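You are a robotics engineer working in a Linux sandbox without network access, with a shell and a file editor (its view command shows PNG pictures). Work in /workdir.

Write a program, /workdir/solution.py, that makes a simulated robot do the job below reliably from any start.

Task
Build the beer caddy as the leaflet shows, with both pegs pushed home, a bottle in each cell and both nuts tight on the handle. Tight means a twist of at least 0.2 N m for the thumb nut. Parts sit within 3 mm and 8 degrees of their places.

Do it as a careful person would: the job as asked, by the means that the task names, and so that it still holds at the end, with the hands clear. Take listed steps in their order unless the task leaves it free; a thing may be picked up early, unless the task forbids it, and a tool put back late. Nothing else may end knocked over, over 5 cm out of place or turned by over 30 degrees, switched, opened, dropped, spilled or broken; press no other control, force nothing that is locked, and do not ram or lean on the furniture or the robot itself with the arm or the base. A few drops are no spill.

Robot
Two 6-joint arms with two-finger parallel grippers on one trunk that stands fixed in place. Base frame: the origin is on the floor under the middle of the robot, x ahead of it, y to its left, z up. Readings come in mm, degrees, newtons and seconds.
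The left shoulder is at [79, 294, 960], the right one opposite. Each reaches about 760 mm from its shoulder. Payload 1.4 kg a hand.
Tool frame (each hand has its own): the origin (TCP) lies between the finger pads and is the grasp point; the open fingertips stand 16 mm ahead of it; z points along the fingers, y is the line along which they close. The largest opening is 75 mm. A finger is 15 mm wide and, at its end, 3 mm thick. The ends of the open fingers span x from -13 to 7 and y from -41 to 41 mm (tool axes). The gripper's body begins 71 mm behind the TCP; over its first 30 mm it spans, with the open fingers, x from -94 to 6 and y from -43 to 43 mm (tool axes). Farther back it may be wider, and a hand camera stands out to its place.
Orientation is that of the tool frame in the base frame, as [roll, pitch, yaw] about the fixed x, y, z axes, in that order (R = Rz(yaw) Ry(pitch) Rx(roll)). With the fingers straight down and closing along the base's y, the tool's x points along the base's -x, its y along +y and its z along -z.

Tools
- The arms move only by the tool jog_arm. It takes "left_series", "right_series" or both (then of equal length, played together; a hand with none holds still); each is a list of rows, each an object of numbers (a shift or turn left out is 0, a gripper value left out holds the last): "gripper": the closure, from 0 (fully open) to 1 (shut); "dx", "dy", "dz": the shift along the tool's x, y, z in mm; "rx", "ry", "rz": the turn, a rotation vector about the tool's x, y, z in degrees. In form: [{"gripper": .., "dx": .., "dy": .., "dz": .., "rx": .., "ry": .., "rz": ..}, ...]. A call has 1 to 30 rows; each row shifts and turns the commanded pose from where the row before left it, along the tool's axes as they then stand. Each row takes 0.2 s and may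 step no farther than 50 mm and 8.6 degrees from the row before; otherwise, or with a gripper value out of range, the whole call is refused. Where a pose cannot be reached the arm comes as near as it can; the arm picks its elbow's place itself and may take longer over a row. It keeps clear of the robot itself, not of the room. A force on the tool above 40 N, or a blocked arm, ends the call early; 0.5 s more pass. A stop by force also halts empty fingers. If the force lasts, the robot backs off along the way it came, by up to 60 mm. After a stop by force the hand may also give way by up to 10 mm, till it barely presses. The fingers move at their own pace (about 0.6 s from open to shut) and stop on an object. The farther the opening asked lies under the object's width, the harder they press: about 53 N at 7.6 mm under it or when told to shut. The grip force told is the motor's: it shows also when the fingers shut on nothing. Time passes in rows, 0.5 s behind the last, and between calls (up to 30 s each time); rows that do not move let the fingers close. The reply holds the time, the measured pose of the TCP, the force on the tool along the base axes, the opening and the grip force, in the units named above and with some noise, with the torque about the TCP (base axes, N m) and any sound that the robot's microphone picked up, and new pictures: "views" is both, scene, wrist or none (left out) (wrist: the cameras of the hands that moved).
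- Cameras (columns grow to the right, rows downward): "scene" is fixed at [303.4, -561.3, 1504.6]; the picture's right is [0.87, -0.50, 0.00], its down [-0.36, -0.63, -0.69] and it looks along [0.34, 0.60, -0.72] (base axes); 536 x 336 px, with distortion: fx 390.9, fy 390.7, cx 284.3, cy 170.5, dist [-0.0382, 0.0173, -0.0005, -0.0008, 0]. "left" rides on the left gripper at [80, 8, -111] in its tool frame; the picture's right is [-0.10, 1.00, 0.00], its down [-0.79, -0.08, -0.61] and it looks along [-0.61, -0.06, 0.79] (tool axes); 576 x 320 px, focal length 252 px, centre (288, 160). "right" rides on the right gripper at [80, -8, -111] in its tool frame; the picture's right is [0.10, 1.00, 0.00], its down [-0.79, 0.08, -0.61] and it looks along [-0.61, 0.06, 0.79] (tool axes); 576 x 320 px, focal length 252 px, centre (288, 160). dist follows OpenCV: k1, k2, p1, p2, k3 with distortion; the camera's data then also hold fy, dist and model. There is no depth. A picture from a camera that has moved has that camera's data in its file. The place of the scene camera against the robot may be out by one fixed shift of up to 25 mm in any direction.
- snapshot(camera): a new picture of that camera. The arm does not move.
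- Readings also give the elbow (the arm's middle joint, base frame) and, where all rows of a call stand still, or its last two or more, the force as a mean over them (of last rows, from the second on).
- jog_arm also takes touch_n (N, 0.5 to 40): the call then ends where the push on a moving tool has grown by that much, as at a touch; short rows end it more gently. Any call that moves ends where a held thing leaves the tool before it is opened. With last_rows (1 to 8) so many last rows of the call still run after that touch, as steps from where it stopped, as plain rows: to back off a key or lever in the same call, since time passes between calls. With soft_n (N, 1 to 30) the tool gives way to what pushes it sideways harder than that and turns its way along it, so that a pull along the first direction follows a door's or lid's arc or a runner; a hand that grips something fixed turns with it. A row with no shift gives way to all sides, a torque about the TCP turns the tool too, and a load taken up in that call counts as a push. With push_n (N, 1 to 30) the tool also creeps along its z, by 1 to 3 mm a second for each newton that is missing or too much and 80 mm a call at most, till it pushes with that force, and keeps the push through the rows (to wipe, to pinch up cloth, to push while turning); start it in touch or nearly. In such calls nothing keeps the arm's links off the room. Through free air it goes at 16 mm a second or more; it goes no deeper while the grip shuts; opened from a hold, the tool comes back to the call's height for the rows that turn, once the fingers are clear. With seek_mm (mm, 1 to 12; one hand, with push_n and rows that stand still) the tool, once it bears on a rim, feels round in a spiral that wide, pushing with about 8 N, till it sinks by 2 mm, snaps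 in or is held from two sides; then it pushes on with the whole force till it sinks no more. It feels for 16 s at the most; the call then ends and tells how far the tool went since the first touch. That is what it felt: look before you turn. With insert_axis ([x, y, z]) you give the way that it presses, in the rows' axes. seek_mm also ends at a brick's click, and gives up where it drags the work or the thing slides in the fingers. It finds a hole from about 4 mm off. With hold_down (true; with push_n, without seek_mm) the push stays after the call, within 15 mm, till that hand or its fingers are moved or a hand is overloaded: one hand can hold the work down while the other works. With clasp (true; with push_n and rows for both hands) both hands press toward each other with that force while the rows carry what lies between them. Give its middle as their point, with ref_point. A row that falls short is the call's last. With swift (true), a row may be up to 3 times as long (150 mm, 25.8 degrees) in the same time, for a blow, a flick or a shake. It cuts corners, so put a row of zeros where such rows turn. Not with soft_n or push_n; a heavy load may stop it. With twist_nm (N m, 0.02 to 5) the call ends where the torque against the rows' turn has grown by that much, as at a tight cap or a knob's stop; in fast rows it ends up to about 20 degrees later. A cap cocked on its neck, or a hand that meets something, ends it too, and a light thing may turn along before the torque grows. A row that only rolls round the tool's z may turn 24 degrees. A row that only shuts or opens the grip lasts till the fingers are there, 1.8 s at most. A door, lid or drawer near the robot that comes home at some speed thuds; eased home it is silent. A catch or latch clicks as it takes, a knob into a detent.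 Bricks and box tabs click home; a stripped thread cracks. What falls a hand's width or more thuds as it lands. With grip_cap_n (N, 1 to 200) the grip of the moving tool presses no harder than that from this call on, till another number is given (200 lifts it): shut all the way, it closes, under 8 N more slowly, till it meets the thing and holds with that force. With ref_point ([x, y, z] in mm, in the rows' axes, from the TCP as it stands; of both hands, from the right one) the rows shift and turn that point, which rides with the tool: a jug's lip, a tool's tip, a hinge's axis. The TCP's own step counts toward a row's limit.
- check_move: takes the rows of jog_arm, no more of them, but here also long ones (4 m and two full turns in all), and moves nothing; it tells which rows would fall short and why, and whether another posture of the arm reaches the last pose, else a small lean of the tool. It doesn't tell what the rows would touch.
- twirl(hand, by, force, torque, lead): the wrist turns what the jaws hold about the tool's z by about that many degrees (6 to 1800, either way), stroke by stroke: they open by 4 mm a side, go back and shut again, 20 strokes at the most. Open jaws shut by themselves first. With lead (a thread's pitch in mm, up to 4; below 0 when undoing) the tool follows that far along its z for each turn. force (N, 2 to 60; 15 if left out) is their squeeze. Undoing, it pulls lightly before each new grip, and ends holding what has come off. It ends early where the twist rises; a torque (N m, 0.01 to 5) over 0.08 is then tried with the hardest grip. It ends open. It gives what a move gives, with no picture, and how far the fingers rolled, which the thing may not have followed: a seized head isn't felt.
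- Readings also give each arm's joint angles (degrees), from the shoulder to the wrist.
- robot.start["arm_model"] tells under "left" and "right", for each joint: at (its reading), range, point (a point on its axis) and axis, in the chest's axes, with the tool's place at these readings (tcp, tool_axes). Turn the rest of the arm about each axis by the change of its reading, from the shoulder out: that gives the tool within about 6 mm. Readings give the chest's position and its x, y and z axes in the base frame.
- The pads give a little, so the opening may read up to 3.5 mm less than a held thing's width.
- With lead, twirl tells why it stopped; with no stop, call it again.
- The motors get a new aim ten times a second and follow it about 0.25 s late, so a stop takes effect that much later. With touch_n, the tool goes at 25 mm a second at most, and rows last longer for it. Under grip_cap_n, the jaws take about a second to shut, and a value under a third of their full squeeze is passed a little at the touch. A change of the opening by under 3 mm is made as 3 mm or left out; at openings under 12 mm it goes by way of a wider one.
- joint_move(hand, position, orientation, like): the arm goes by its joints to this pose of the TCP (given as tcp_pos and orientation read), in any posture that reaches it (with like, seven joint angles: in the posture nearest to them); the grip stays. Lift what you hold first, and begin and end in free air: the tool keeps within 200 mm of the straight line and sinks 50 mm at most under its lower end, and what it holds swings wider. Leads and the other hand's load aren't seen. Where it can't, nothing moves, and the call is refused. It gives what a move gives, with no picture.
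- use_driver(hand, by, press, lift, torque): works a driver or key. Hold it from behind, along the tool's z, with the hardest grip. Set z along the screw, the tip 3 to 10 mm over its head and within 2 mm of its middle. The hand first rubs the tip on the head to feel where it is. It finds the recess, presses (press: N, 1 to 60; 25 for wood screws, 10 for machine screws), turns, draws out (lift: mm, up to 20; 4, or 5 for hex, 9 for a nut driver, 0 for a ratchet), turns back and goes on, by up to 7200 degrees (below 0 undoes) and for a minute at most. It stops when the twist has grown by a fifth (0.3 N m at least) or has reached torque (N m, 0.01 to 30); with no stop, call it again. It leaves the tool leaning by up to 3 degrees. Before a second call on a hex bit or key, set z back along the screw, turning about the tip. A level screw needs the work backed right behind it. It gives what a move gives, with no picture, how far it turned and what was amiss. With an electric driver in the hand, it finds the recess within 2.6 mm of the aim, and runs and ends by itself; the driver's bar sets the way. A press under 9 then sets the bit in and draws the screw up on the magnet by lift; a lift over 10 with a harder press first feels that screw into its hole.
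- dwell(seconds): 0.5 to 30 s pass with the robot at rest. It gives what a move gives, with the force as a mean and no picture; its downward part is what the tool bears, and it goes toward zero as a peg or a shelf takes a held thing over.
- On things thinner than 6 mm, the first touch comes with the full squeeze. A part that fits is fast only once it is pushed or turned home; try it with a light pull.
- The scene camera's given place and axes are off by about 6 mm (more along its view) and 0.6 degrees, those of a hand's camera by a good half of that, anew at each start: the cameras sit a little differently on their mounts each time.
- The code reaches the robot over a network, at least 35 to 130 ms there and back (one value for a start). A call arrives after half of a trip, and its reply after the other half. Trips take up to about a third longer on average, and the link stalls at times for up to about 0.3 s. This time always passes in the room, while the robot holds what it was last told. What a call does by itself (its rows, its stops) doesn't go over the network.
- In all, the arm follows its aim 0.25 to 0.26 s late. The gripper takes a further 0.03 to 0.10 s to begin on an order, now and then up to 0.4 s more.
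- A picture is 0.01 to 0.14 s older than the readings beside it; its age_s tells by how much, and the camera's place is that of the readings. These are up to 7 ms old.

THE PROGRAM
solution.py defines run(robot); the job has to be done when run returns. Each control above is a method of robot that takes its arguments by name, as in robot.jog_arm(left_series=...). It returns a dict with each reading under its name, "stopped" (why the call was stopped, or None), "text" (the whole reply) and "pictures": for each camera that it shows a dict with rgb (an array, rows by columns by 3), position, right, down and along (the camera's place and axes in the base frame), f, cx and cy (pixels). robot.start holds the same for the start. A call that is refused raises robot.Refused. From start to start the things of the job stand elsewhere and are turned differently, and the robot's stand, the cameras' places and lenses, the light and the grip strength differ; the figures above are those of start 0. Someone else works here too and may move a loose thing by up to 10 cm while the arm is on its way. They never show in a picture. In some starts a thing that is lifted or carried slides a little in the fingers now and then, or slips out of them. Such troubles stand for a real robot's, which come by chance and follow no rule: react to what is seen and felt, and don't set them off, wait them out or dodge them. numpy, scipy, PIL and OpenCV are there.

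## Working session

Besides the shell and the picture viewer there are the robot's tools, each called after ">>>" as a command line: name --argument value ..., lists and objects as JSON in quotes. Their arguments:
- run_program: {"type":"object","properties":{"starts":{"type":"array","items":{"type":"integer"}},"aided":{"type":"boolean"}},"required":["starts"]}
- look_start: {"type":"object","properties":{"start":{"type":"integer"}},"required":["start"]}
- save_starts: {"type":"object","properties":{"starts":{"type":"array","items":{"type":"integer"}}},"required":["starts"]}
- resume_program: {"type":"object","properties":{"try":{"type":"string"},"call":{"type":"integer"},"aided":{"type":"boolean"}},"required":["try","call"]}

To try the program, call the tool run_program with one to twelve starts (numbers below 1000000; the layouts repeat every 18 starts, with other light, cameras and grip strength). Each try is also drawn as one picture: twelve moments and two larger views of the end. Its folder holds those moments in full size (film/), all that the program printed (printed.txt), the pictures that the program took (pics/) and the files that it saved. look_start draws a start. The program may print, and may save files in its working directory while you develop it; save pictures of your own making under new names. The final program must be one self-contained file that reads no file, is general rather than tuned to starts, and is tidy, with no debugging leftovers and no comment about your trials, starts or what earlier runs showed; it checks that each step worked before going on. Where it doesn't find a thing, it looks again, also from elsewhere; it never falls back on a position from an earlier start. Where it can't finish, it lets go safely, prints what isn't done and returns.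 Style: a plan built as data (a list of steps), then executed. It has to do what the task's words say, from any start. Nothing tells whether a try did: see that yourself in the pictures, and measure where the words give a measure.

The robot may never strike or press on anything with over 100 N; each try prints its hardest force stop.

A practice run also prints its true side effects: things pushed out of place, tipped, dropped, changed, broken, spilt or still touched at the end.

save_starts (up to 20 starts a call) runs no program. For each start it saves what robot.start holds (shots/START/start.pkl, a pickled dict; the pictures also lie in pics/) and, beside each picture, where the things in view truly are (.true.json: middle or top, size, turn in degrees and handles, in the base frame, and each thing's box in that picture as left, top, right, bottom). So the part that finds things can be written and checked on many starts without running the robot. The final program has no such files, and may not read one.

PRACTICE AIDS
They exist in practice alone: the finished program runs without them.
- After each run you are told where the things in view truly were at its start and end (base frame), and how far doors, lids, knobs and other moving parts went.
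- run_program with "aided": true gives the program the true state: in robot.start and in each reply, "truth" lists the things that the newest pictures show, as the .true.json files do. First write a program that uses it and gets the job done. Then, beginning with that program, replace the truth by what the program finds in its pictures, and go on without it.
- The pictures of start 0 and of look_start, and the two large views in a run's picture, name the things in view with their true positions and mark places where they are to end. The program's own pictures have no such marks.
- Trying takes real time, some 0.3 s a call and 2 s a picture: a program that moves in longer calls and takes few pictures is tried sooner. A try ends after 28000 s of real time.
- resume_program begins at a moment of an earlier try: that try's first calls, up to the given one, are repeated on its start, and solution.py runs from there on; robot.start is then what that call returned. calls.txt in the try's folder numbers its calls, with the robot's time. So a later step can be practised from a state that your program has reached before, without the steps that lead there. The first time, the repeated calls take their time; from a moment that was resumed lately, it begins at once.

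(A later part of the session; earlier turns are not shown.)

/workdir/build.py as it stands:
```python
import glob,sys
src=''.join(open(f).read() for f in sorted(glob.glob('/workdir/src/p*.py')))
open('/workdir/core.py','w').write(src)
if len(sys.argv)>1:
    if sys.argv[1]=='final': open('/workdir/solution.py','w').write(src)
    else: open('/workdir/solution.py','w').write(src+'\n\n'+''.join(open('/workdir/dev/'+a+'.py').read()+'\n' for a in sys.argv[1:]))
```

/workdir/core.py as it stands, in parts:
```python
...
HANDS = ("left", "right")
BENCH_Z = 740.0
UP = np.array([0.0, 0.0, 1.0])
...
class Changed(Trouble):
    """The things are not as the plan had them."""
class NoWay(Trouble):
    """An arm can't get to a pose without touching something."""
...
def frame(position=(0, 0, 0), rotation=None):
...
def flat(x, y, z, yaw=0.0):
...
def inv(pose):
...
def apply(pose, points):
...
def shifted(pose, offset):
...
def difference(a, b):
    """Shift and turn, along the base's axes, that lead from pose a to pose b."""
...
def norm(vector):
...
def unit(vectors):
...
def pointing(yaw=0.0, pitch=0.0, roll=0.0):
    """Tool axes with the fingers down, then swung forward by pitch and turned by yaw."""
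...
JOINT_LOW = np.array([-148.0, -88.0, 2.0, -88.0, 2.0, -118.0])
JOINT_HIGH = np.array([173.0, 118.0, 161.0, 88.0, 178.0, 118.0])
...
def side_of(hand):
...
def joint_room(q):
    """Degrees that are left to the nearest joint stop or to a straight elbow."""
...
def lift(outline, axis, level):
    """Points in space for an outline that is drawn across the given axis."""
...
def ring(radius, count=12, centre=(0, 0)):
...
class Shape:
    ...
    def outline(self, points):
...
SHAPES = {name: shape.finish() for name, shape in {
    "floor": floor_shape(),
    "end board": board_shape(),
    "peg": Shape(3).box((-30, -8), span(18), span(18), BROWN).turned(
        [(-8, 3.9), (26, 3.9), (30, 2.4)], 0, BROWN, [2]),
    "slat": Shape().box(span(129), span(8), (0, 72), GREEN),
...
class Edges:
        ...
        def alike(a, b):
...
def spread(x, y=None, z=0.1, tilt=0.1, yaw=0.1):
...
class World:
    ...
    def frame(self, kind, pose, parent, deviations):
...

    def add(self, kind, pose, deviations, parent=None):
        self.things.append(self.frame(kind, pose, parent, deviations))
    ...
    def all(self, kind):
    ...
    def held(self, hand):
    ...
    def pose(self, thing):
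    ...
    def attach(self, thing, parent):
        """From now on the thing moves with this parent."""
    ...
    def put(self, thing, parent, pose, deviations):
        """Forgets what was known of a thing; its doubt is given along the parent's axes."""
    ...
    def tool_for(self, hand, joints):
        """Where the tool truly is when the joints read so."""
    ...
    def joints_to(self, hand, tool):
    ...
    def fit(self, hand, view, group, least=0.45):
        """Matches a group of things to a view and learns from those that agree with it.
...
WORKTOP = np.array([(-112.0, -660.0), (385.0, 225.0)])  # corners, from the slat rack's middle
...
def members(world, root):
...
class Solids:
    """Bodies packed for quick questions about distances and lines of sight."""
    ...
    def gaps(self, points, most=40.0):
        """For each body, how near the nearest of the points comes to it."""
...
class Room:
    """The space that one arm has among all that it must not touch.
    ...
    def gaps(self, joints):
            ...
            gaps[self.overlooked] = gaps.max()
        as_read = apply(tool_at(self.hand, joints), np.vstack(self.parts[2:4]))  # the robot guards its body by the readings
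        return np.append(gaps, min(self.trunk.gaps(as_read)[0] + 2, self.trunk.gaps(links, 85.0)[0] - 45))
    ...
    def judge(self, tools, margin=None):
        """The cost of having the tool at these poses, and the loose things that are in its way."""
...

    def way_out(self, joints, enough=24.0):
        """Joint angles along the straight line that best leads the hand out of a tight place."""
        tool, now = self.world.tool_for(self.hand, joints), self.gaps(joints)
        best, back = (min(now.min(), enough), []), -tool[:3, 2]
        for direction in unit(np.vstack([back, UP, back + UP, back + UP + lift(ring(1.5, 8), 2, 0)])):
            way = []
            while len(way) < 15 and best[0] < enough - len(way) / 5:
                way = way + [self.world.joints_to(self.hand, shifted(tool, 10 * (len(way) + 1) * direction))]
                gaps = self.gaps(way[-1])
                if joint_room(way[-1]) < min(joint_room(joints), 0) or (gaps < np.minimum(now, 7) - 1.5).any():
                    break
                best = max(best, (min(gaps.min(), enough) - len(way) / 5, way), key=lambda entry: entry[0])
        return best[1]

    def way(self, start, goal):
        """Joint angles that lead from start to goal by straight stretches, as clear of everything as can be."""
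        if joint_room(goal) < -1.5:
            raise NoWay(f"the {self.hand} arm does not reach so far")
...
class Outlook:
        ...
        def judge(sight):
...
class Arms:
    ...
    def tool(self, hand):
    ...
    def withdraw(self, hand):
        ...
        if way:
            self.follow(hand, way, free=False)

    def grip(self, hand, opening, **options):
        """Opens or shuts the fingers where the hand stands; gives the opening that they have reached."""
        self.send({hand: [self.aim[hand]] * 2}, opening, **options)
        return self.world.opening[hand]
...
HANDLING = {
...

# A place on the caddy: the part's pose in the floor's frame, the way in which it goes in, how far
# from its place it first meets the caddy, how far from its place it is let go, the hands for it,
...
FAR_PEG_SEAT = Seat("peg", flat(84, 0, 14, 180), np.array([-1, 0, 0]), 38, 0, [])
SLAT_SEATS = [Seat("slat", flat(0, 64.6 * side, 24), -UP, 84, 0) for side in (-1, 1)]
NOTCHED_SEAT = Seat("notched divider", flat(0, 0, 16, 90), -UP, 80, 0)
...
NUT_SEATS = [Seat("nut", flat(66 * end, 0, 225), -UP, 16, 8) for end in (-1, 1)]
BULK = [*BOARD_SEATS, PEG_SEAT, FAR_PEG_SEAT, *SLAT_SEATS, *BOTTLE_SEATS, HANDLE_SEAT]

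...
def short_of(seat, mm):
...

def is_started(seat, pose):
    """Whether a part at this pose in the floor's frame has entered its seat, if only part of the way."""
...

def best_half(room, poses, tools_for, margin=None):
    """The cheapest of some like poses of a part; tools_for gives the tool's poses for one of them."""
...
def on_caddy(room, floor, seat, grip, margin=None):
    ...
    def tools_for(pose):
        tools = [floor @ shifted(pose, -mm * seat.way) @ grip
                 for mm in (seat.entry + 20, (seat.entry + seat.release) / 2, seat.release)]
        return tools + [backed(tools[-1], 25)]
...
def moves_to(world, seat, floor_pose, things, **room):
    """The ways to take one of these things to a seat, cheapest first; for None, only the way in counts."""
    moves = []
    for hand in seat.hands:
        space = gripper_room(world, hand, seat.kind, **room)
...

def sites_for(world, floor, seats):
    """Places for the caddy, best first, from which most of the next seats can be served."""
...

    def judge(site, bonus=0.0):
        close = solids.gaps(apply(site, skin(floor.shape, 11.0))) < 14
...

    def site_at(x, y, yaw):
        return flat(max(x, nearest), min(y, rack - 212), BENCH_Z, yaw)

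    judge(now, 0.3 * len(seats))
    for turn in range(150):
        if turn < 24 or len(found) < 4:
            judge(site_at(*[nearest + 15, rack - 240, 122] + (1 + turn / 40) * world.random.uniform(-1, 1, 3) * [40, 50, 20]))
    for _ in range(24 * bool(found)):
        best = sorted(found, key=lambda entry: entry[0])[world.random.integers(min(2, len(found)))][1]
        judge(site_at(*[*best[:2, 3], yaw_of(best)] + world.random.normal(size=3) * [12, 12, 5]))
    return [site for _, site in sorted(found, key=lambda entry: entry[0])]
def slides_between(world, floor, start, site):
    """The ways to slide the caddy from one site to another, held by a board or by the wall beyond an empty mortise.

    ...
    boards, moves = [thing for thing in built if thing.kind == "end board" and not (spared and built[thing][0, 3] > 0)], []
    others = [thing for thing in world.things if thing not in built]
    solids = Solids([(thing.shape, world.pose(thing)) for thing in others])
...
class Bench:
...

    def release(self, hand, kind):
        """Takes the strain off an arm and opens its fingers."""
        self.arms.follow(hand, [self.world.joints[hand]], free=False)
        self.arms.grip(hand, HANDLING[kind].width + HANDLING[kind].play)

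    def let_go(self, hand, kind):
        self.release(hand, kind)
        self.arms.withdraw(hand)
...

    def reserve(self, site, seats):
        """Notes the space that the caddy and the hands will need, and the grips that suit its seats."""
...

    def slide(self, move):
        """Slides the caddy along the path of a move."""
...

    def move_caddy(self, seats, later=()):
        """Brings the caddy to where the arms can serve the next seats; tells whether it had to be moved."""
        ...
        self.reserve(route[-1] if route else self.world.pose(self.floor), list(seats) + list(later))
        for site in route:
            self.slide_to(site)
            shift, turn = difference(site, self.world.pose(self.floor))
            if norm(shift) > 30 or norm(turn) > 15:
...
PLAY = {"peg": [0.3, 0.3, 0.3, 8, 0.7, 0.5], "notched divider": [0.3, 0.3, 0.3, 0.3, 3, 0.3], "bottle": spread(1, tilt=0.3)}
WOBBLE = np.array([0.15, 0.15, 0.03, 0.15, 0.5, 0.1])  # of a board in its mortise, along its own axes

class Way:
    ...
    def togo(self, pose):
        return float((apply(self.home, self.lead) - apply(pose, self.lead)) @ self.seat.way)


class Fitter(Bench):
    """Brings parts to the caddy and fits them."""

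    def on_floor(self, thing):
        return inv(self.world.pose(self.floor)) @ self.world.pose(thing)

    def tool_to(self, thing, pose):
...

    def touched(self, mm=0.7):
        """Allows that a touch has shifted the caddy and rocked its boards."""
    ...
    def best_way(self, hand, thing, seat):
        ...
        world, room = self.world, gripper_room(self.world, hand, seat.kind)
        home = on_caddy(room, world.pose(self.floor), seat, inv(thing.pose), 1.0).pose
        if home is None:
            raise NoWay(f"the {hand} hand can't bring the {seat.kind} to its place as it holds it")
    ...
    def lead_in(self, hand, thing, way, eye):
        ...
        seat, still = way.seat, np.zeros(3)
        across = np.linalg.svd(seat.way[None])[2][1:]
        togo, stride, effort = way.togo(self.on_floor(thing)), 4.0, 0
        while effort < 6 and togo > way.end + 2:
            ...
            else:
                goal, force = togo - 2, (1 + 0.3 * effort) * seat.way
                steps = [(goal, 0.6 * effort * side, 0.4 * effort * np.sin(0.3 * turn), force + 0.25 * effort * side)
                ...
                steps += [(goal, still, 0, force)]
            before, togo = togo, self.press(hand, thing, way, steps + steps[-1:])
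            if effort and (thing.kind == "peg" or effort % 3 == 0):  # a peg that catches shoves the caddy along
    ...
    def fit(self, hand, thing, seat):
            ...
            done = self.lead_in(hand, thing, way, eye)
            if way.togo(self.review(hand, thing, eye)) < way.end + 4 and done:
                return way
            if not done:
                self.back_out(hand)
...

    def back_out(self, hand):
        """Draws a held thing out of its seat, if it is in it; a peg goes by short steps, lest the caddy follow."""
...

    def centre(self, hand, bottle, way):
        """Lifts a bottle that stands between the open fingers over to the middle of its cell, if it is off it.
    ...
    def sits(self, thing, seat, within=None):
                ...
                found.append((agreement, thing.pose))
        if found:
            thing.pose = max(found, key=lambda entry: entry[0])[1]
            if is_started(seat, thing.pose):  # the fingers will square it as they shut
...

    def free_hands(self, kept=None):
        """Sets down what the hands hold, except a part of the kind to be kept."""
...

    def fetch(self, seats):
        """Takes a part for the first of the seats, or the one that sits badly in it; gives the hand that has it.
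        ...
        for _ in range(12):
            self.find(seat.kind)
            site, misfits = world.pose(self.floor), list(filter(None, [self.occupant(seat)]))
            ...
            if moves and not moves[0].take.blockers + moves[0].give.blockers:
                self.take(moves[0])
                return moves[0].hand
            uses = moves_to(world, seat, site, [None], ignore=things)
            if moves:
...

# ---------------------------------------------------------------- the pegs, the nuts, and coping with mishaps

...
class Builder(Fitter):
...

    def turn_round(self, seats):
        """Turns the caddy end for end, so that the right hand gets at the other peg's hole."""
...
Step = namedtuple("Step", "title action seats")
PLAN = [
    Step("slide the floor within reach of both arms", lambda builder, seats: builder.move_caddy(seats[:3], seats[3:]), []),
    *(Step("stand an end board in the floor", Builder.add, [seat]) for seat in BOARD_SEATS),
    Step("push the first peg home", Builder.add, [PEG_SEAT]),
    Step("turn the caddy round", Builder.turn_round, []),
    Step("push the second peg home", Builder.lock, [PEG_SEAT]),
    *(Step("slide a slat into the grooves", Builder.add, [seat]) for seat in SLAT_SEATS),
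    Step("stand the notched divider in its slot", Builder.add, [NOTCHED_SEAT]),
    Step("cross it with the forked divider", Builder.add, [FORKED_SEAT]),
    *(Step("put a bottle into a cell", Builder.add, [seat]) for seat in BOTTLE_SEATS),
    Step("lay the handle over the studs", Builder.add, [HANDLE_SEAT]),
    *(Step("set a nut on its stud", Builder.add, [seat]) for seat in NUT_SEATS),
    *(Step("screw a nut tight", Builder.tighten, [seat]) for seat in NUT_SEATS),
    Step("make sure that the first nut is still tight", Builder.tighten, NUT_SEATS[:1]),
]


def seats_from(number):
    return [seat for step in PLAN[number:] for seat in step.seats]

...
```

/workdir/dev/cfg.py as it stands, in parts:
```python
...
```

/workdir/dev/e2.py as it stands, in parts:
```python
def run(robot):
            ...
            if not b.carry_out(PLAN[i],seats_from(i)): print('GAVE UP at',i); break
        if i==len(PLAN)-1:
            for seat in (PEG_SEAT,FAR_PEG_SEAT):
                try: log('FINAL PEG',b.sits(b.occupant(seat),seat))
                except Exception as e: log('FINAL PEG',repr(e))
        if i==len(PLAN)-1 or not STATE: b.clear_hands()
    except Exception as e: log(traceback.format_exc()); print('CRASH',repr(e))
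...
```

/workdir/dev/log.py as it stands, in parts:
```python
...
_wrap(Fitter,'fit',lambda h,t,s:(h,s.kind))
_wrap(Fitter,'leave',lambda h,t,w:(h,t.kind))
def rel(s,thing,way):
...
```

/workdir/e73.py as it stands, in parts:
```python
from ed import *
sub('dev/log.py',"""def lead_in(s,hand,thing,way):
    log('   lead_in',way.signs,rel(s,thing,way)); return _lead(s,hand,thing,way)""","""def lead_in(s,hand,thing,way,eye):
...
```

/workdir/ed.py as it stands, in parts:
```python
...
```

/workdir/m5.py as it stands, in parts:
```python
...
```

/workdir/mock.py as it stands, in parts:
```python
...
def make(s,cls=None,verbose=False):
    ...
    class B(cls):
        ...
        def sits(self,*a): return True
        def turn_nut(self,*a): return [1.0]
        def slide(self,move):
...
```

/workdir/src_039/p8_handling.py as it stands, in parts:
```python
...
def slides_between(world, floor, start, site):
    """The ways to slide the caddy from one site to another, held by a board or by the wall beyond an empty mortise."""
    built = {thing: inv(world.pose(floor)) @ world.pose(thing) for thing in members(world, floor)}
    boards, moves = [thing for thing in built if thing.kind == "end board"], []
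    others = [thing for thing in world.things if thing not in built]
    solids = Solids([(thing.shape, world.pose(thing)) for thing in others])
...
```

```bash
cd /workdir && cat > e74.py <<'EOF'
from ed import *
# ---- seats
span('p8','# A place on the caddy:','SLAT_SEATS =','''# A place on the caddy: the part's pose in the floor's frame, the way in which it goes in, how far from its
# place it first meets the caddy, how far from its place it is let go, the hands for it, the seat of the
# part that has to stand true for it, and how far before the caddy it sets out.
Seat = namedtuple("Seat", "kind pose way entry release hands through runup", defaults=[HANDS, None, 20])
BOARD_SEATS = [Seat("end board", flat(66 * end, 0, 4, 90 + 90 * end), -UP, 20, 0) for end in (-1, 1)]
PEG_SEATS = [Seat("peg", flat(84 * end, 0, 14, 90 + 90 * end), np.array([-end, 0, 0]), 38, 0, [hand], board)
             for end, hand, board in zip((-1, 1), ("right", "left"), BOARD_SEATS)]
''')
sub('p8','BULK = [*BOARD_SEATS, PEG_SEAT, FAR_PEG_SEAT,','BULK = [*BOARD_SEATS, *PEG_SEATS,')
span('p8','def is_started(','def best_half','''def left_to_go(seat, pose):
    return (seat.pose - pose)[:3, 3] @ seat.way


def is_started(seat, pose):
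    """Whether a part at this pose in the floor's frame has entered its seat, if only part of the way."""
    togo = left_to_go(seat, pose)
    return togo < seat.entry - 4 and norm((short_of(seat, togo) - pose)[:3, 3]) < (9 if seat.kind == "peg" else 5)


def is_lodged(seat, pose):
    """Whether this is a peg that is so far in its hole that it stays there by itself."""
    return seat.kind == "peg" and is_started(seat, pose) and left_to_go(seat, pose) < 30


def occupant(world, seat):
    """The part that has been put on a seat, if any."""
    return next((thing for thing in world.all(seat.kind) if thing.seat and norm((thing.seat.pose - seat.pose)) < 1), None)


def as_found(world, seat):
    """A seat as it has to be served now: a peg that is lodged in it has only the rest of its way to go."""
    thing = occupant(world, seat)
    if thing and is_lodged(seat, thing.pose):
        return seat._replace(runup=max(left_to_go(seat, thing.pose), 10) - seat.entry)
    return seat


''')
sub('p8','''                 for mm in (seat.entry + 20, (seat.entry + seat.release) / 2, seat.release)]''',
'''                 for mm in np.interp([0, 0.65, 1], [0, 1], [seat.entry + seat.runup, seat.release])]''')
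sub('p8','''    moves = []
    for hand in seat.hands:''','''    moves, seat = [], as_found(world, seat)
    for hand in seat.hands:''')
span('p8','def sites_for(','    def judge(site','''def usual_site(world, seats=()):
    """About where the caddy has to stand for these seats, as x, y and yaw, and how widely that varies.

    Until both pegs are in, each arm has to get at one end; after that it stands close before the robot."""
    nearest, rack = max(world.bench[0, 3] + WORKTOP[0, 0] + 85, 350), world.bench[1, 3]
    if any(seat.kind == "peg" and as_found(world, seat) is seat for seat in seats[:4]):
        return np.array([520, rack - 255, 88]), np.array([35, 40, 8])
    return np.array([nearest + 15, rack - 240, 122]), np.array([40, 50, 20])


def sites_for(world, floor, seats):
    """Places for the caddy, best first, from which most of the next seats can be served."""
    caddy, now, found = members(world, floor), world.pose(floor), []
    others = [thing for thing in world.things if thing not in caddy]
    solids, loose = Solids([(thing.shape, world.pose(thing)) for thing in others]), list(map(is_loose, others))
    usual, widths = usual_site(world, seats)

''')
sub('p8','return flat(max(x, nearest), min(y, rack - 212), BENCH_Z, yaw)','return flat(max(x, usual_site(world)[0][0] - 15), min(y, world.bench[1, 3] - 212), BENCH_Z, yaw)')
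sub('p8','judge(site_at(*[nearest + 15, rack - 240, 122] + (1 + turn / 40) * world.random.uniform(-1, 1, 3) * [40, 50, 20]))',
 'judge(site_at(*usual + (1 + turn / 40) * world.random.uniform(-1, 1, 3) * widths))')
span('p8','    """The ways to slide the caddy from one site','    others = [thing for thing in world.things if thing not in built]','''    """The ways to slide the caddy from one site to another, held by a board or by the wall beyond an empty mortise."""
    built = {thing: inv(world.pose(floor)) @ world.pose(thing) for thing in members(world, floor)}
    boards, moves = [thing for thing in built if thing.kind == "end board"], []
''')
# ---- bench
span('p9','    def release(','    def let_go','''    def release(self, hand, kind):
        """Takes the strain off an arm and opens its fingers."""
        with contextlib.suppress(Trouble):
            self.arms.follow(hand, [self.world.joints[hand]], free=False)
        self.arms.grip(hand, HANDLING[kind].width + HANDLING[kind].play, grip_cap_n=200)

''')
span('p9','    def reserve(','    def slide(self','''    def reserve(self, *stages):
        """Notes, for each site and its seats, the space that the caddy and the hands will need, and the grips that suit."""
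        self.reserved, self.uses = [], {}
        for self.site, seats in stages:
            self.reserved.append((SHAPES["turning space"], self.site))
            for seat, moves in zip(seats, rehearse(self.world, self.floor, self.site, seats)):
                for move in moves[:1]:
                    self.reserved += arm_space(self.world, move.hand, seat.kind, move.give.tools[::2] + move.take.tools[:2])
                self.uses[seat.kind] = sorted(self.uses.get(seat.kind, []) + moves[:4], key=lambda move: move.cost)

''')
span('p9','    def move_caddy(','        for site in route:','''    def move_caddy(self, seats):
        """Brings the caddy to where the arms can serve the next seats; tells whether it had to be moved."""
        world = self.world
        self.find("floor")
        early = list(itertools.takewhile(lambda seat: seat.kind in ("end board", "peg"), seats))
        early, late = (early, seats[len(early):]) if usual_site(world, early)[0][2] < 100 else ([], seats)
        route = route_to(world, self.floor, sites_for(world, self.floor, early or late[:6]))
        if route is None:
            raise NoWay("there is no place for the caddy that the arms can reach")
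        goal = route[-1] if route else world.pose(self.floor)
        self.reserve(*[(goal, early), (flat(*np.insert(usual_site(world)[0], 2, BENCH_Z)), late)] if early else [(goal, late)])
''')
EOF
python e74.py; grep -n "occupant\|PEG_SEAT\b\|FAR_PEG\|move_caddy" src/*.py dev/*.py m4.py | cut -c1-150; cat m4.py | head -70
```

```text
src/p8_handling.py:96:def occupant(world, seat):
src/p8_handling.py:103:    thing = occupant(world, seat)
src/p9_bench.py:285:    def move_caddy(self, seats):
src/pa_fitting.py:57:    def occupant(self, seat):
src/pa_fitting.py:261:            site, misfits = world.pose(self.floor), list(filter(None, [self.occupant(seat)]))
src/pa_fitting.py:277:            elif not self.move_caddy(seats):
src/pa_fitting.py:284:        if self.occupant(seat) and self.sits(self.occupant(seat), seat):
src/pa_fitting.py:288:        self.free_hands(None if self.occupant(seat) else seat.kind)
src/pb_finishing.py:13:        if self.occupant(PEG_SEAT):
src/pb_finishing.py:15:        self.move_caddy(seats[:5], seats[5:])
src/pb_finishing.py:20:        far = self.occupant(FAR_PEG_SEAT)
src/pb_finishing.py:21:        if not (far and self.sits(far, FAR_PEG_SEAT)):
src/pb_finishing.py:46:        world, arms, nut = self.world, self.arms, self.occupant(seats[0])
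src/pb_finishing.py:49:            self.move_caddy(seats)
src/pc_plan.py:8:    Step("slide the floor within reach of both arms", lambda builder, seats: builder.move_caddy(seats[:3], seats[3:]), []),
src/pc_plan.py:10:    Step("push the first peg home", Builder.add, [PEG_SEAT]),
src/pc_plan.py:12:    Step("push the second peg home", Builder.lock, [PEG_SEAT]),
dev/e1.py:5:        b.find_all(); save(b,'found'); b.move_caddy(SEATS)
dev/e2.py:11:            for seat in (PEG_SEAT,FAR_PEG_SEAT):
dev/e2.py:12:                try: log('FINAL PEG',b.sits(b.occupant(seat),seat))
from mock import *
import traceback
def dump(o,f):
    class P(pickle.Pickler):
        def persistent_id(s,x):
            if isinstance(x,Shape): return ('S',[k for k,v in SHAPES.items() if v is x][0])
            if isinstance(x,type) and getattr(core,x.__name__,None) is x and x.__module__=='core': return ('C',x.__name__)
    with open(f,'wb') as h: P(h).dump(o)
if __name__=='__main__':
  for s in eval(sys.argv[1]):
    b=make(s,Builder); t=time.time(); out=''
    try:
        for i,st in enumerate(PLAN[:int(sys.argv[2])]):
            for k in range(3):
                try: st.action(b,seats_from(i)); break
                except Changed as e: b.ev.append('(%s)'%e)
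            b.ev.append('[%d]'%i)
    except (Trouble,Changed) as e:
        tb=e.__traceback__; fr=[]; loc={}
        while tb: fr.append(tb.tb_frame.f_code.co_name); loc.update({k:v for k,v in tb.tb_frame.f_locals.items() if k in('start','goal','hand','opening','tools')}); tb=tb.tb_next
        out='FAIL %s %s'%(e,'>'.join(fr[1:])); dump((b.world,loc,b.reserved),f'mk/{s}.pkl')
    print(s,'%.0fs cpu, %.0fs sim'%(time.time()-t,b.rows*.2),re.sub(r'\[\d+\] ','',' '.join(b.ev)).replace('bottle','b').replace('handle','h'),out,flush=True)
```

```bash
cd /workdir && cat > e75.py <<'EOF'
from ed import *
span('p8','def usual_site(','    def judge(site','''def usual_site(world, for_pegs):
    """About where the caddy has to stand, as x, y and yaw, and how widely these vary.

    While the pegs go in, each arm has to get at one end; after that the caddy stands close before the robot."""
    nearest, rack = max(world.bench[0, 3] + WORKTOP[0, 0] + 85, 350), world.bench[1, 3]
    return np.array([[520, rack - 255, 88], [35, 40, 8]] if for_pegs else [[nearest + 15, rack - 240, 122], [40, 50, 20]])


def site_at(world, x, y, yaw):
    """A site for the caddy, kept off the worktop's edge and off the racks."""
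    return flat(max(x, usual_site(world, False)[0, 0] - 15), min(y, world.bench[1, 3] - 212), BENCH_Z, yaw)


def sites_for(world, floor, seats, for_pegs):
    """Places for the caddy, best first, from which most of the next seats can be served."""
    caddy, now, found = members(world, floor), world.pose(floor), []
    others = [thing for thing in world.things if thing not in caddy]
    solids, loose = Solids([(thing.shape, world.pose(thing)) for thing in others]), list(map(is_loose, others))
    usual, widths = usual_site(world, for_pegs)

''')
span('p8','    def site_at(x, y, yaw):','    judge(now, 0.3','')
sub('p8','judge(site_at(*usual','judge(site_at(world, *usual')
sub('p8','judge(site_at(*[*best','judge(site_at(world, *[*best')
sub('p8','norm((thing.seat.pose - seat.pose)) < 1','np.allclose(thing.seat.pose, seat.pose)')
sub('p8','''def as_found(world, seat):
    """A seat as it has to be served now: a peg that is lodged in it has only the rest of its way to go."""
    thing = occupant(world, seat)
    if thing and is_lodged(seat, thing.pose):
        return seat._replace(runup=max(left_to_go(seat, thing.pose), 10) - seat.entry)
    return seat
''','''def lodger(world, seat):
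    """The peg that is lodged in a seat, if any."""
    thing = occupant(world, seat)
    return thing if thing and is_lodged(seat, thing.pose) else None
''')
sub('p8','''    moves, seat = [], as_found(world, seat)
''','''    moves = []
    if peg := lodger(world, seat):  # it has only the rest of its way to go
        seat = seat._replace(runup=max(left_to_go(seat, peg.pose), 10) - seat.entry)
''')
sub('p9','''        self.reserved, self.uses = [], {}
        for self.site, seats in stages:
            self.reserved.append((SHAPES["turning space"], self.site))
            for seat, moves in zip(seats, rehearse(self.world, self.floor, self.site, seats)):''','''        self.site, self.reserved, self.uses = stages[-1][0], [], {}
        for site, seats in stages:
            self.reserved.append((SHAPES["turning space"], site))
            for seat, moves in zip(seats, rehearse(self.world, self.floor, site, seats)):''')
span('p9','        early = list(itertools.takewhile','        for site in route:','''        early = list(itertools.takewhile(lambda seat: seat.kind in ("end board", "peg"), seats))
        for_pegs = any(seat.kind == "peg" and not lodger(world, seat) for seat in early)
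        route = route_to(world, self.floor, sites_for(world, self.floor, early if for_pegs else seats[:6], for_pegs))
        if route is None:
            raise NoWay("there is no place for the caddy that the arms can reach")
        goal = route[-1] if route else world.pose(self.floor)
        if for_pegs:
            self.reserve((goal, early), (site_at(world, *usual_site(world, False)[0]), seats[len(early):]))
        else:
            self.reserve((goal, seats))
''')
sub('p9','difference(site, self.world.pose(self.floor))','difference(site, world.pose(self.floor))')
# ---- fitting
span('pa','    def occupant(self','    def touched(','')
sub('pa','''        return float((apply(self.home, self.lead) - apply(pose, self.lead)) @ self.seat.way)
''','''        return float((apply(self.home, self.lead) - apply(pose, self.lead)) @ self.seat.way)

    def feeling(self, levels, effort):
        """Steps of (mm to go, shift, swing, force) through these levels that feel round, the wider the more effort."""
        sides, force = ring(1, 8) @ np.linalg.svd(self.seat.way[None])[2][1:], (1 + 0.3 * effort) * self.seat.way
        steps = [(level, 0.6 * effort * side, 0.4 * effort * np.sin(0.3 * turn), force + 0.25 * effort * side)
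                 for turn, level in enumerate(levels, 1) for side in [sides[turn % 8]]]
        return steps + [(levels[-1], np.zeros(3), 0, force)]
''')
sub('pa','''        across = np.linalg.svd(seat.way[None])[2][1:]
''','')
span('pa','                goal, force = togo - 2,','            before, togo = togo','''                goal = togo - 2
                steps = way.feeling([goal] * 20, effort)
''')
sub('pa','''        home = on_caddy(room, world.pose(self.floor), seat, inv(thing.pose), 1.0).pose
''','''        if is_started(seat, self.on_floor(thing)):
            home = min(alike(seat.kind, seat.pose), key=lambda pose: norm(difference(pose, self.on_floor(thing))[1]))
        else:
            home = on_caddy(room, world.pose(self.floor), seat, inv(thing.pose), 1.0).pose
''')
sub('pa','''            if way.togo(self.review(hand, thing, eye)) < way.end + 4 and done:
                return way
''','''            pose = self.review(hand, thing, eye)
            if done and way.togo(pose) < way.end + 4 or is_lodged(seat, pose):
                return way
''')
span('pa','    def back_out(','    def centre(','''    def push_home(self, move):
        """Pinches a lodged peg and works it in by feel, a little farther than it can go; a soft grip lets it find its line."""
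        hand, peg, way = move.hand, move.thing, Way(move.thing.seat, move.thing.seat.pose)
        self.grasp(move)
        togo, peg.berth = way.togo(peg.pose), (self.floor, peg.pose, peg.seat)
        self.world.attach(peg, self.world.tool[hand])
        peg.seat = None
        self.arms.grip(hand, 0, grip_cap_n=SOFT)
        self.press(hand, peg, way, way.feeling(np.linspace(togo, -5, 29), EFFORT))
        self.leave(hand, peg, way)
        self.touched(3.0)

    def back_out(self, hand):
        """Draws a held thing out of its seat, if it is in it; a lodged peg is left there, since the caddy would follow it."""
        thing = self.world.held(hand)
        seat = thing and thing.berth[2]
        for _ in range(3):
            if not seat or not is_started(wider := seat._replace(entry=seat.entry + 14), self.on_floor(thing)):
                return
            way = self.best_way(hand, thing, wider)
            if is_lodged(seat, self.on_floor(thing)):
                return self.leave(hand, thing, Way(seat, seat.pose))
            self.lead_to(hand, thing, way, way.start - 8 * (thing.kind == "peg"), free=False)
            self.review(hand, thing, hand)

    def leave(self, hand, thing, way):
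        """Opens the fingers on a thing that is at its seat."""
        togo = {"peg": max(way.togo(self.on_floor(thing)), 0), "nut": way.end}.get(thing.kind, 0)
        self.world.put(thing, self.floor, shifted(way.home, -togo * way.seat.way), spread(0.3))
        thing.seat = way.seat
        self.release(hand, thing.kind)

''')
sub('pa','WOBBLE =','SOFT, EFFORT = 6, 2\nWOBBLE =')
span('pa','        if found:\n            thing.pose = max','    def free_hands','''        pose = max(found, key=lambda entry: entry[0])[1] if found else None
        if pose is None and outline.sum() > 15 and agreement < 0.25:
            self.lose(thing)
        elif thing.kind == "peg":  # one that has crept out and rolled is hard to make out, and a push does it no harm
            self.world.put(thing, self.floor, short_of(seat, left_to_go(seat, pose) if found else 5),
                           spread(0.2) + 1.5 * np.abs([*seat.way, 0, 0, 0]))
            return False
        elif found:  # the fingers will square it as they shut
            thing.pose = frame(pose[:3, 3], seat.pose[:3, :3]) if is_started(seat, pose) else pose
            return False
        raise Changed(f"the {thing.kind} is not seen at its place")

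''')
span('pa','    def fetch(','            self.find(seat.kind)','''    def prepare(self, seats):
        """Gives a move for a part for the first of the seats, or for the one that sits badly in it.

        Loose things are put out of its way, and the caddy is moved if need be."""
        world, seat = self.world, seats[0]
        for _ in range(12):
''')
sub('pa','''                self.take(moves[0])
                return moves[0].hand
''','''                return moves[0]
''')
sub('pa','[self.occupant(seat)]','[occupant(world, seat)]')
span('pa','    def add(self',None,'''    def bring(self, seats):
        """Fits the part that a hand holds to the first of the seats, or else fetches one for it."""
        world = self.world
        if not any(map(world.held, HANDS)):
            move = self.prepare(seats)
            if lodger(world, seats[0]):
                self.push_home(move)
                return self.arms.withdraw(move.hand)
            self.take(move)
        hand = next(hand for hand in HANDS if world.held(hand))
        thing = world.held(hand)
        way = self.fit(hand, thing, seats[0])
        self.leave(hand, thing, way)
        if thing.kind == "bottle":
            self.centre(hand, thing, way)
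        self.arms.withdraw(hand)

    def add(self, seats):
        """Fits a part to the first of the seats, unless one sits there as it should."""
        world, seat = self.world, seats[0]
        thing = occupant(world, seat)
        if thing and self.sits(thing, seat):
            return
        past = lodger(world, seat) and left_to_go(seat, thing.pose) < 14  # so it is through its board already
        if seat.through and not past and not any(map(world.held, HANDS)):
            self.add([seat.through, *seats])
        self.free_hands(None if thing else seat.kind)
        self.bring(seats)
        if not self.sits(occupant(world, seat), seat):
            raise Changed(f"the {seat.kind} sits badly")
''')
# ---- finishing
span('pb','    def turn_round(','    def turn_nut(','')
sub('pb','self.occupant(seats[0])','occupant(self.world, seats[0])')
sub('pb','the pegs, the nuts, and coping','the nuts, and coping')
span('pc','PLAN = [','def seats_from','''PLAN = [
    Step("slide the floor to where each arm gets at one end", Builder.move_caddy, []),
    *(Step("stand an end board in the floor", Builder.add, [seat]) for seat in BOARD_SEATS),
    *(Step("push a peg home", Builder.add, [seat]) for seat in PEG_SEATS),
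    Step("slide the caddy close before the robot", Builder.move_caddy, []),
    *(Step("slide a slat into the grooves", Builder.add, [seat]) for seat in SLAT_SEATS),
    Step("stand the notched divider in its slot", Builder.add, [NOTCHED_SEAT]),
    Step("cross it with the forked divider", Builder.add, [FORKED_SEAT]),
    *(Step("make sure that a peg has stayed home", Builder.add, [seat]) for seat in PEG_SEATS),
    *(Step("put a bottle into a cell", Builder.add, [seat]) for seat in BOTTLE_SEATS),
    Step("lay the handle over the studs", Builder.add, [HANDLE_SEAT]),
    *(Step("set a nut on its stud", Builder.add, [seat]) for seat in NUT_SEATS),
    *(Step("screw a nut tight", Builder.tighten, [seat]) for seat in NUT_SEATS),
    Step("make sure that the first nut is still tight", Builder.tighten, NUT_SEATS[:1]),
    *(Step("make sure that a peg is still home", Builder.add, [seat]) for seat in PEG_SEATS),
]


''')
sub('p6','np.vstack(self.parts[2:4]))','np.vstack(self.parts[:4]))')
sub('p7','''        if way:
            self.follow(hand, way, free=False)''','''        try:
            if way:
                self.follow(hand, way, free=False)
        except NoWay:  # the robot may refuse a short step that stays near its body, and allow a long one
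            self.follow(hand, way[-1:], free=False)''')
span('dev/e2.py','        if i==len(PLAN)-1:\n','        if i==len(PLAN)-1 or','')
sub('dev/log.py',"_wrap(Fitter,'leave'","_wrap(Fitter,'push_home',lambda m:(m.hand,m.thing.pose[:3,3]))\n_wrap(Fitter,'leave'")
EOF
python e75.py && python build.py && cat mock.py
```

```text
from tr import *
import core,sys,time
core.find_missing=lambda *a:None; core.log=lambda *a:None
def make(s,cls=None,verbose=False):
    cls=cls or Bench
    class R: start=pickle.load(open(f'/workdir/shots/{s}/start.pkl','rb'))
    class B(cls):
        rows=0; ev=[]
        def look(self,hand,watched=(),view=None): self.rows+=2; return {}
        def confirm(self,hand,thing): pass
        def sits(self,*a): return True
        def turn_nut(self,*a): return [1.0]
        def slide(self,move):
            super().slide(move); F=self.world.pose(self.floor); self.ev.append('@%.0f,%.0f,%.0f'%(*F[:2,3],yaw_of(F)))
        def watch(self,hand,thing,way):
            self.doubt_of=lambda t,p,n=[1]:(n.pop() if n else 0,np.ones(6)); return super().watch(hand,thing,way)
        def grasp(self,move):
            self.width=HANDLING[move.thing.kind].width; self.ev.append(move.hand[0]+':'+move.thing.kind.split()[0]); return super().grasp(move)
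    b=B(R); w=b.world; A=b.arms; b.ev=[]; tr=truth(s)
    w.bench=[T for n,T in tr if n=='slat rack'][0]
    stand=[T for n,T in tr if n=='divider stand'][0]
    for S,P in((SOUGHT[0],w.bench),(SOUGHT[2],stand)):
        r=w.add(S.members[0][0],P,EXACT)
        for k,*p in S.members[1:]: w.add(k,flat(*p),EXACT,r)
    rnd=np.random.default_rng(s)
    for n,T in tr:
        if n in('floor','bottle','handle','peg','nut'): w.add(n,T@flat(0,0,0,180*(n=='peg')*rnd.integers(2)),EXACT)
    while missing(w):
        k=missing(w)[0].members[0][0]; P=w.bench@flat(*rnd.uniform([-60,-580],[330,-150]),0)
        if Solids([(t.shape,w.pose(t)) for t in w.things]).gaps(apply(P,skin(SHAPES[k],11.))).min()>35: w.add(k,P,EXACT)
    def steer(hand,way,pushes=None): return list(way),np.zeros(6)
    def send(aims,opening=None,**o):
        for h,a in aims.items():
            b.rows+=len(A.commands(h,a))+2; A.aim[h]=a[-1]
            if min(map(joint_room,a))<-3: b.ev.append('LIMIT%.0f'%min(map(joint_room,a)))
            w.joints[h]=a[-1]
            if opening is not None:
                w.opening[h]=opening or getattr(b,'width',0)
                for f,way in zip(w.fingers[h],(1,-1)): f.pose=frame((0,way*w.opening[h]/2,0))
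    A.force=lambda h:0; A.steer=steer; A.send=send; A.picture=lambda h:None
    return b
def top(b,title=''):
    w=b.world; im=np.full((480,400,3),255,np.uint8); P=lambda p:np.c_[(p[:,0]-100)*.5,(500-p[:,1])*.5].astype(np.int32)
    for sh,T,c in [(sh,T,(225,225,255)) for sh,T in b.reserved]+[(t.shape,w.pose(t),(0,0,0)) for t in w.things]:
        cv2.polylines(im,[cv2.convexHull(P(apply(T,sh.corners)))],True,c)
    cv2.putText(im,title,(5,20),0,0.7,(0,0,0),2); cv2.rectangle(im,(0,0),(399,479),(0,0,0),1)
    return im
```

```bash
cd /workdir && cat > e76.py <<'EOF'
from ed import *
span('pa','        togo = {"peg": max(','        thing.seat = way.seat','''        poses = {"peg": way.pose(max(way.togo(self.on_floor(thing)), 0)), "nut": way.pose(way.end)}
        self.world.put(thing, self.floor, poses.get(thing.kind, way.home), spread(0.3))
''')
sub('pa','way.start - 8 * (thing.kind == "peg")','way.start')
sub('./mock.py','''        def sits(self,*a): return True
''','''        def sits(self,thing,seat,*a): return thing.kind!='peg' or left_to_go(seat,thing.pose)<2
        def creep(self):
            for p in self.world.all('peg'):
                if p.seat: p.pose=short_of(p.seat,8)
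        def tighten(self,seats): super().tighten(seats); self.creep()
''')
sub('./mock.py','super().slide(move);','super().slide(move); self.creep();')
EOF
python e76.py && python build.py && (OMP_NUM_THREADS=1 timeout 560 python m5.py "[0,1,2,3]" 30 > /tmp/m_a.txt 2>&1 & OMP_NUM_THREADS=1 timeout 560 python m5.py "[4,5,6,7]" 30 > /tmp/m_b.txt 2>&1; wait; cat /tmp/m_a.txt /tmp/m_b.txt | cut -c1-700)
```

```text
0 102s cpu, 570s sim l:h l:floor @527,75,86 l:end l:end r:peg r:b r:peg r:peg l:peg l:end @385,40,117 l:slat l:slat r:notched l:forked r:peg r:peg r:peg r:peg r:peg r:peg r:peg r:peg | 10: the left arm has no free way; 10: the left arm has no free way; 10: the left arm has no free way; 10: the left arm has no free way; 10: the left arm has no free way; 10: the left arm has no free way; 10: the left arm has no free way; 10: the left arm has no free way; GAVE UP 10; 
1 123s cpu, 630s sim l:h l:floor @589,75,83 l:end l:end l:b r:b r:peg l:end @562,5,95 l:peg l:peg l:nut l:nut l:end @435,59,117 l:slat l:slat r:notched l:forked r:peg r:peg r:peg r:peg r:peg r:peg r:peg r:peg | 10: the left arm has no free way; 10: the left arm has no free way; 10: the left arm has no free way; 10: the left arm has no free way; 10: the left arm has no free way; 10: the left arm has no free way; 10: the left arm has no free way; 10: the left arm has no free way; GAVE UP 10; 
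2 117s cpu, 577s sim l:h r:floor @531,-7,84 l:end l:end r:b r:b r:peg r:peg l:peg r:nut r:end @397,8,122 l:slat l:slat r:notched l:forked r:peg r:peg r:peg r:peg r:peg r:peg r:peg r:peg | 10: the left arm has no free way; 10: the left arm has no free way; 10: the left arm has no free way; 10: the left arm has no free way; 10: the left arm has no free way; 10: the left arm has no free way; 10: the left arm has no free way; 10: the left arm has no free way; GAVE UP 10; 
3 137s cpu, 590s sim l:floor @490,42,82 l:end l:end r:b r:peg r:b r:peg r:peg l:peg l:h l:end @394,13,121 l:slat l:slat r:notched l:forked r:b r:b | 10: the left arm has no free way; 10: the left arm has no free way; 10: the left arm has no free way; 10: the left arm has no free way; 10: the left arm has no free way; 10: the left arm has no free way; 10: the left arm has no free way; 10: the left arm has no free way; GAVE UP 10; 
4 123s cpu, 530s sim l:floor @467,98,85 l:end l:end r:b r:nut r:peg l:peg l:peg l:end @371,31,120 l:slat l:slat r:notched l:forked r:b r:b | 10: the left arm has no free way; 10: the left arm has no free way; 10: the left arm has no free way; 10: the left arm has no free way; 10: the left arm has no free way; 10: the left arm has no free way; 10: the left arm has no free way; 10: the left arm has no free way; GAVE UP 10; 
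5 139s cpu, 630s sim r:b l:floor @479,34,83 l:end l:end l:b l:b r:peg r:peg l:nut l:peg r:h r:end @358,-34,118 l:slat l:slat r:notched l:forked r:h r:peg r:peg r:peg r:peg r:peg r:peg r:peg | 10: the left arm has no free way; 10: the left arm has no free way; 10: the left arm has no free way; 10: the left arm has no free way; 10: the left arm has no free way; 10: the left arm has no free way; 10: the left arm has no free way; 10: the left arm has no free way; GAVE UP 10; 
6 112s cpu, 1012s sim l:h r:floor @557,7,86 l:end l:end r:b r:peg l:b r:peg l:peg r:nut r:end @435,8,143 l:slat l:slat r:notched l:forked r:end @435,8,112 r:peg l:peg l:b r:b r:b r:b l:h r:nut r:nut | 
7 183s cpu, 1065s sim l:end l:end r:b r:peg l:b l:peg l:h l:peg l:b l:nut l:nut l:end @375,57,120 l:slat l:slat r:notched l:forked r:b r:peg l:peg l:b l:b l:b r:b l:h l:nut l:nut | 11: no way was found to bring the peg to its place; 
```

```bash
cd /workdir && cat > k4.py <<'EOF'
from m4 import *
class U(pickle.Unpickler):
    def persistent_load(s,p): return SHAPES[p[1]] if p[0]=='S' else getattr(core,p[1])
np.set_printoptions(precision=1,suppress=True,linewidth=200)
w,_,res=U(open('mk/%s.pkl'%sys.argv[1],'rb')).load()
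for h in HANDS:
    r=Room(w,h); g=r.gaps(w.joints[h]); names=[t.kind for t in r.things]+['arm']*7+['border','bench','trunk']
    print(h,w.joints[h],w.opening[h],w.pose(w.tool[h])[:3,3],[(n,round(float(x),1)) for n,x in zip(names,g) if x<30], len(r.way_out(w.joints[h])))
    pose = frame((265, 320 * side_of(h), 1050), pointing(-25 * side_of(h), 18)); j=w.joints_to(h,pose); g=r.gaps(j)
    print('  rest',j,[(n,round(float(x),1)) for n,x in zip(names,g) if x<30])
EOF
python k4.py 0; python k4.py 3
```

```text
left [ 36.3  39.   81.4  62.1  85.1 -27. ] 22 [368.1  80.6 853.3] [('forked divider', 9.9), ('end board', 10.0), ('end board', 8.5), ('notched divider', 23.7)] 0
  rest [ -7.  -17.8 102.6  79.7  80.6 -30.7] []
right [ -7.  -17.8 102.6  79.7  80.6 -30.7] 22 [ 265. -320. 1050.] [] 0
  rest [ -7.  -17.8 102.6  79.7  80.6 -30.7] []
left [ 38.4  44.1  72.7  65.2  84.9 -21. ] 22 [374.1  52.3 853.3] [('forked divider', 9.9), ('end board', 10.0), ('end board', 8.5), ('notched divider', 23.7)] 0
  rest [ -7.  -17.8 102.6  79.7  80.6 -30.7] []
right [14.3 34.5 77.6 22.9 90.2  0.2] 30 [ 600.8 -162.5  940. ] [('bottle', 25.3)] 0
  rest [ -7.  -17.8 102.6  79.7  80.6 -30.7] []
```

```bash
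cd /workdir && cat >> k4.py <<'EOF'
h='left'; r=Room(w,h); j=w.joints[h]; tool=w.tool_for(h,j); back=-tool[:3,2]
print(inv(w.pose(w.all('floor')[0]))@tool)
for d in unit(np.vstack([back, UP, back + UP, back + UP + lift(ring(1.5, 8), 2, 0)])):
    out=[]
    for k in range(1,22):
        q=w.joints_to(h,shifted(tool,10*k*d)); g=r.gaps(q); out.append('%.0f%s'%(g.min(),'' if joint_room(q)>0 else 'J'))
    print(d,*out)
EOF
python k4.py 0 | tail -15
```

```text
[[  1.   -0.   -0.   44. ]
 [ -0.   -1.    0.1  -3.3]
 [ -0.   -0.1  -1.  113.3]
 [  0.    0.    0.    1. ]]
[0.1 0.  1. ] 8 8 8 8 8 9 10 10 10 10 11 11J 13J 13J 14J 17J 27J 32J 38J 40J 40J
[0. 0. 1.] 8 8 8 9 9 9 9 9 10 10 10 10J 15J 15J 15J 18J 25J 35J 40J 40J 40J
[0. 0. 1.] 8 8 8 8 8 9 10 10 10 10 10 10J 14J 14J 14J 18J 25J 35J 40J 40J 40J
[0.6 0.  0.8] 7 5 3 1 -1 -2 2 9 17 25J 32J 35J 35J 35J 38J 40J 40J 40J 40J 40J 40J
[0.4 0.4 0.8] 7 5 3 1 -1 -1 -2 3 11 20 28 36 40J 40J 40J 40J 40J 40J 40J 40J 40J
[0.  0.6 0.8] 3 -2 -6 -5 -5 -6 -4 -5 -4 2 7 13 18 22 28 33 38 40 40J 40J 40J
[-0.4  0.4  0.8] 3 -3 -5 -6 -5 -4 -5 -5 -5 -0 0 -1 7 12 20 28 34 40 40 40 40J
[-0.6  0.   0.8] 4 3 0 -3 -5 -6 -5 -4 -1 6 11 18 25 31 36 40 40 40 40 40 40J
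[-0.4 -0.4  0.8] 4 6 4 4 2 2 1 -0 3 8 14 20 27 35 40 40J 40J 40J 40J 40J 40J
[ 0.  -0.6  0.8] 5 -1 -4 -2 -2 -1 2 2 -1 -0 1J -0J 1J 6J 10J 14J 19J 23J 27J 31J 35J
[ 0.5 -0.4  0.8] 4 -1 -5 -1 -1 -2 -0 3 1J -0J 1J -0J 4J 8J 9J 10J 12J 14J 17J 20J 23J
```

```bash
cd /workdir && grep -n "JOINT_LOW\|def joint_room" -A3 src/p1*.py | head -30 && cat > e77.py <<'EOF'
from ed import *
span('p6','    def way_out(','    def way(self','''    def way_out(self, joints, enough=24.0):
        """Joint angles along the line that best leads the hand out of a tight place; it bends where a joint's range ends."""
        tool, now = self.world.tool_for(self.hand, joints), self.gaps(joints)
        best, back = (min(now.min(), enough), []), -tool[:3, 2]
        limits = np.minimum(JOINT_LOW + 1, joints), np.maximum(JOINT_HIGH - 1, joints)
        for direction in unit(np.vstack([back, UP, back + UP, back + UP + lift(ring(1.5, 8), 2, 0)])):
            way = []
            while len(way) < 20 and best[0] < enough - len(way) / 5:
                straight = self.world.joints_to(self.hand, shifted(tool, 10 * (len(way) + 1) * direction))
                way = way + [np.clip(straight, *limits)]
                gaps = self.gaps(way[-1])
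                if norm(way[-1] - straight) > 20 or (gaps < np.minimum(now, 7) - 1.5).any():
                    break
                best = max(best, (min(gaps.min(), enough) - len(way) / 5, way), key=lambda entry: entry[0])
        return best[1]

''')
EOF
python e77.py && python build.py && python k4.py 0 | head -2; for s in 1 2 3 4 5; do python k4.py $s | head -1 | cut -c1-200; done
```

```text
126:JOINT_LOW = np.array([-148.0, -88.0, 2.0, -88.0, 2.0, -118.0])
127-JOINT_HIGH = np.array([173.0, 118.0, 161.0, 88.0, 178.0, 118.0])
128-FLANGE_TO_TOOL = np.array([[0.0, 0.0, 1.0], [0.0, 1.0, 0.0], [-1.0, 0.0, 0.0]])
129-WRIST_TO_TCP = np.array([166.3, 0.0, -44.0])
--
194:def joint_room(q):
195-    """Degrees that are left to the nearest joint stop or to a straight elbow."""
196:    room = np.minimum(q - JOINT_LOW, JOINT_HIGH - q)
197-    room[2] = min(room[2], (q[2] - 24.0) / 2)
198-    return room.min()
left [ 36.3  39.   81.4  62.1  85.1 -27. ] 22 [368.1  80.6 853.3] [('forked divider', 9.9), ('end board', 10.0), ('end board', 8.5), ('notched divider', 23.7)] 13
  rest [ -7.  -17.8 102.6  79.7  80.6 -30.7] []
left [ 30.7  46.8  68.   68.2  85.4 -32.9] 22 [418.3  99.4 853.3] [('forked divider', 9.9), ('end board', 10.0), ('end board', 8.5), ('notched divider', 23.7)] 10
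left [ 38.6  45.4  70.5  66.1  84.8 -20. ] 22 [376.8  47.3 853.3] [('forked divider', 9.9), ('end board', 10.0), ('end board', 8.5), ('notched divider', 23.7)] 11
left [ 38.4  44.1  72.7  65.2  84.9 -21. ] 22 [374.1  52.3 853.3] [('forked divider', 9.9), ('end board', 10.0), ('end board', 8.5), ('notched divider', 23.7)] 11
left [ 38.3  37.4  84.2  60.5  84.9 -21.9] 22 [352.   71.1 853.3] [('forked divider', 9.9), ('end board', 10.0), ('end board', 8.5), ('notched divider', 23.7)] 14
left [ 45.9  45.3  70.6  65.7  84.7 -16.3] 22 [340.3   6.9 853.3] [('forked divider', 9.9), ('end board', 10.0), ('end board', 8.5), ('notched divider', 23.7)] 11
```

```bash
cd /workdir && cat > e78.py <<'EOF'
from ed import *
sub('p6','np.minimum(JOINT_LOW + 1, joints)','np.minimum(JOINT_LOW + [1, 1, 23, 1, 1, 1], joints)')
EOF
python e78.py && ./res.sh - "range(12)" && (OMP_NUM_THREADS=1 nohup python m5.py "range(18)" 30 > /tmp/m_a.txt 2>&1 &)
```

```text
(no output)
```

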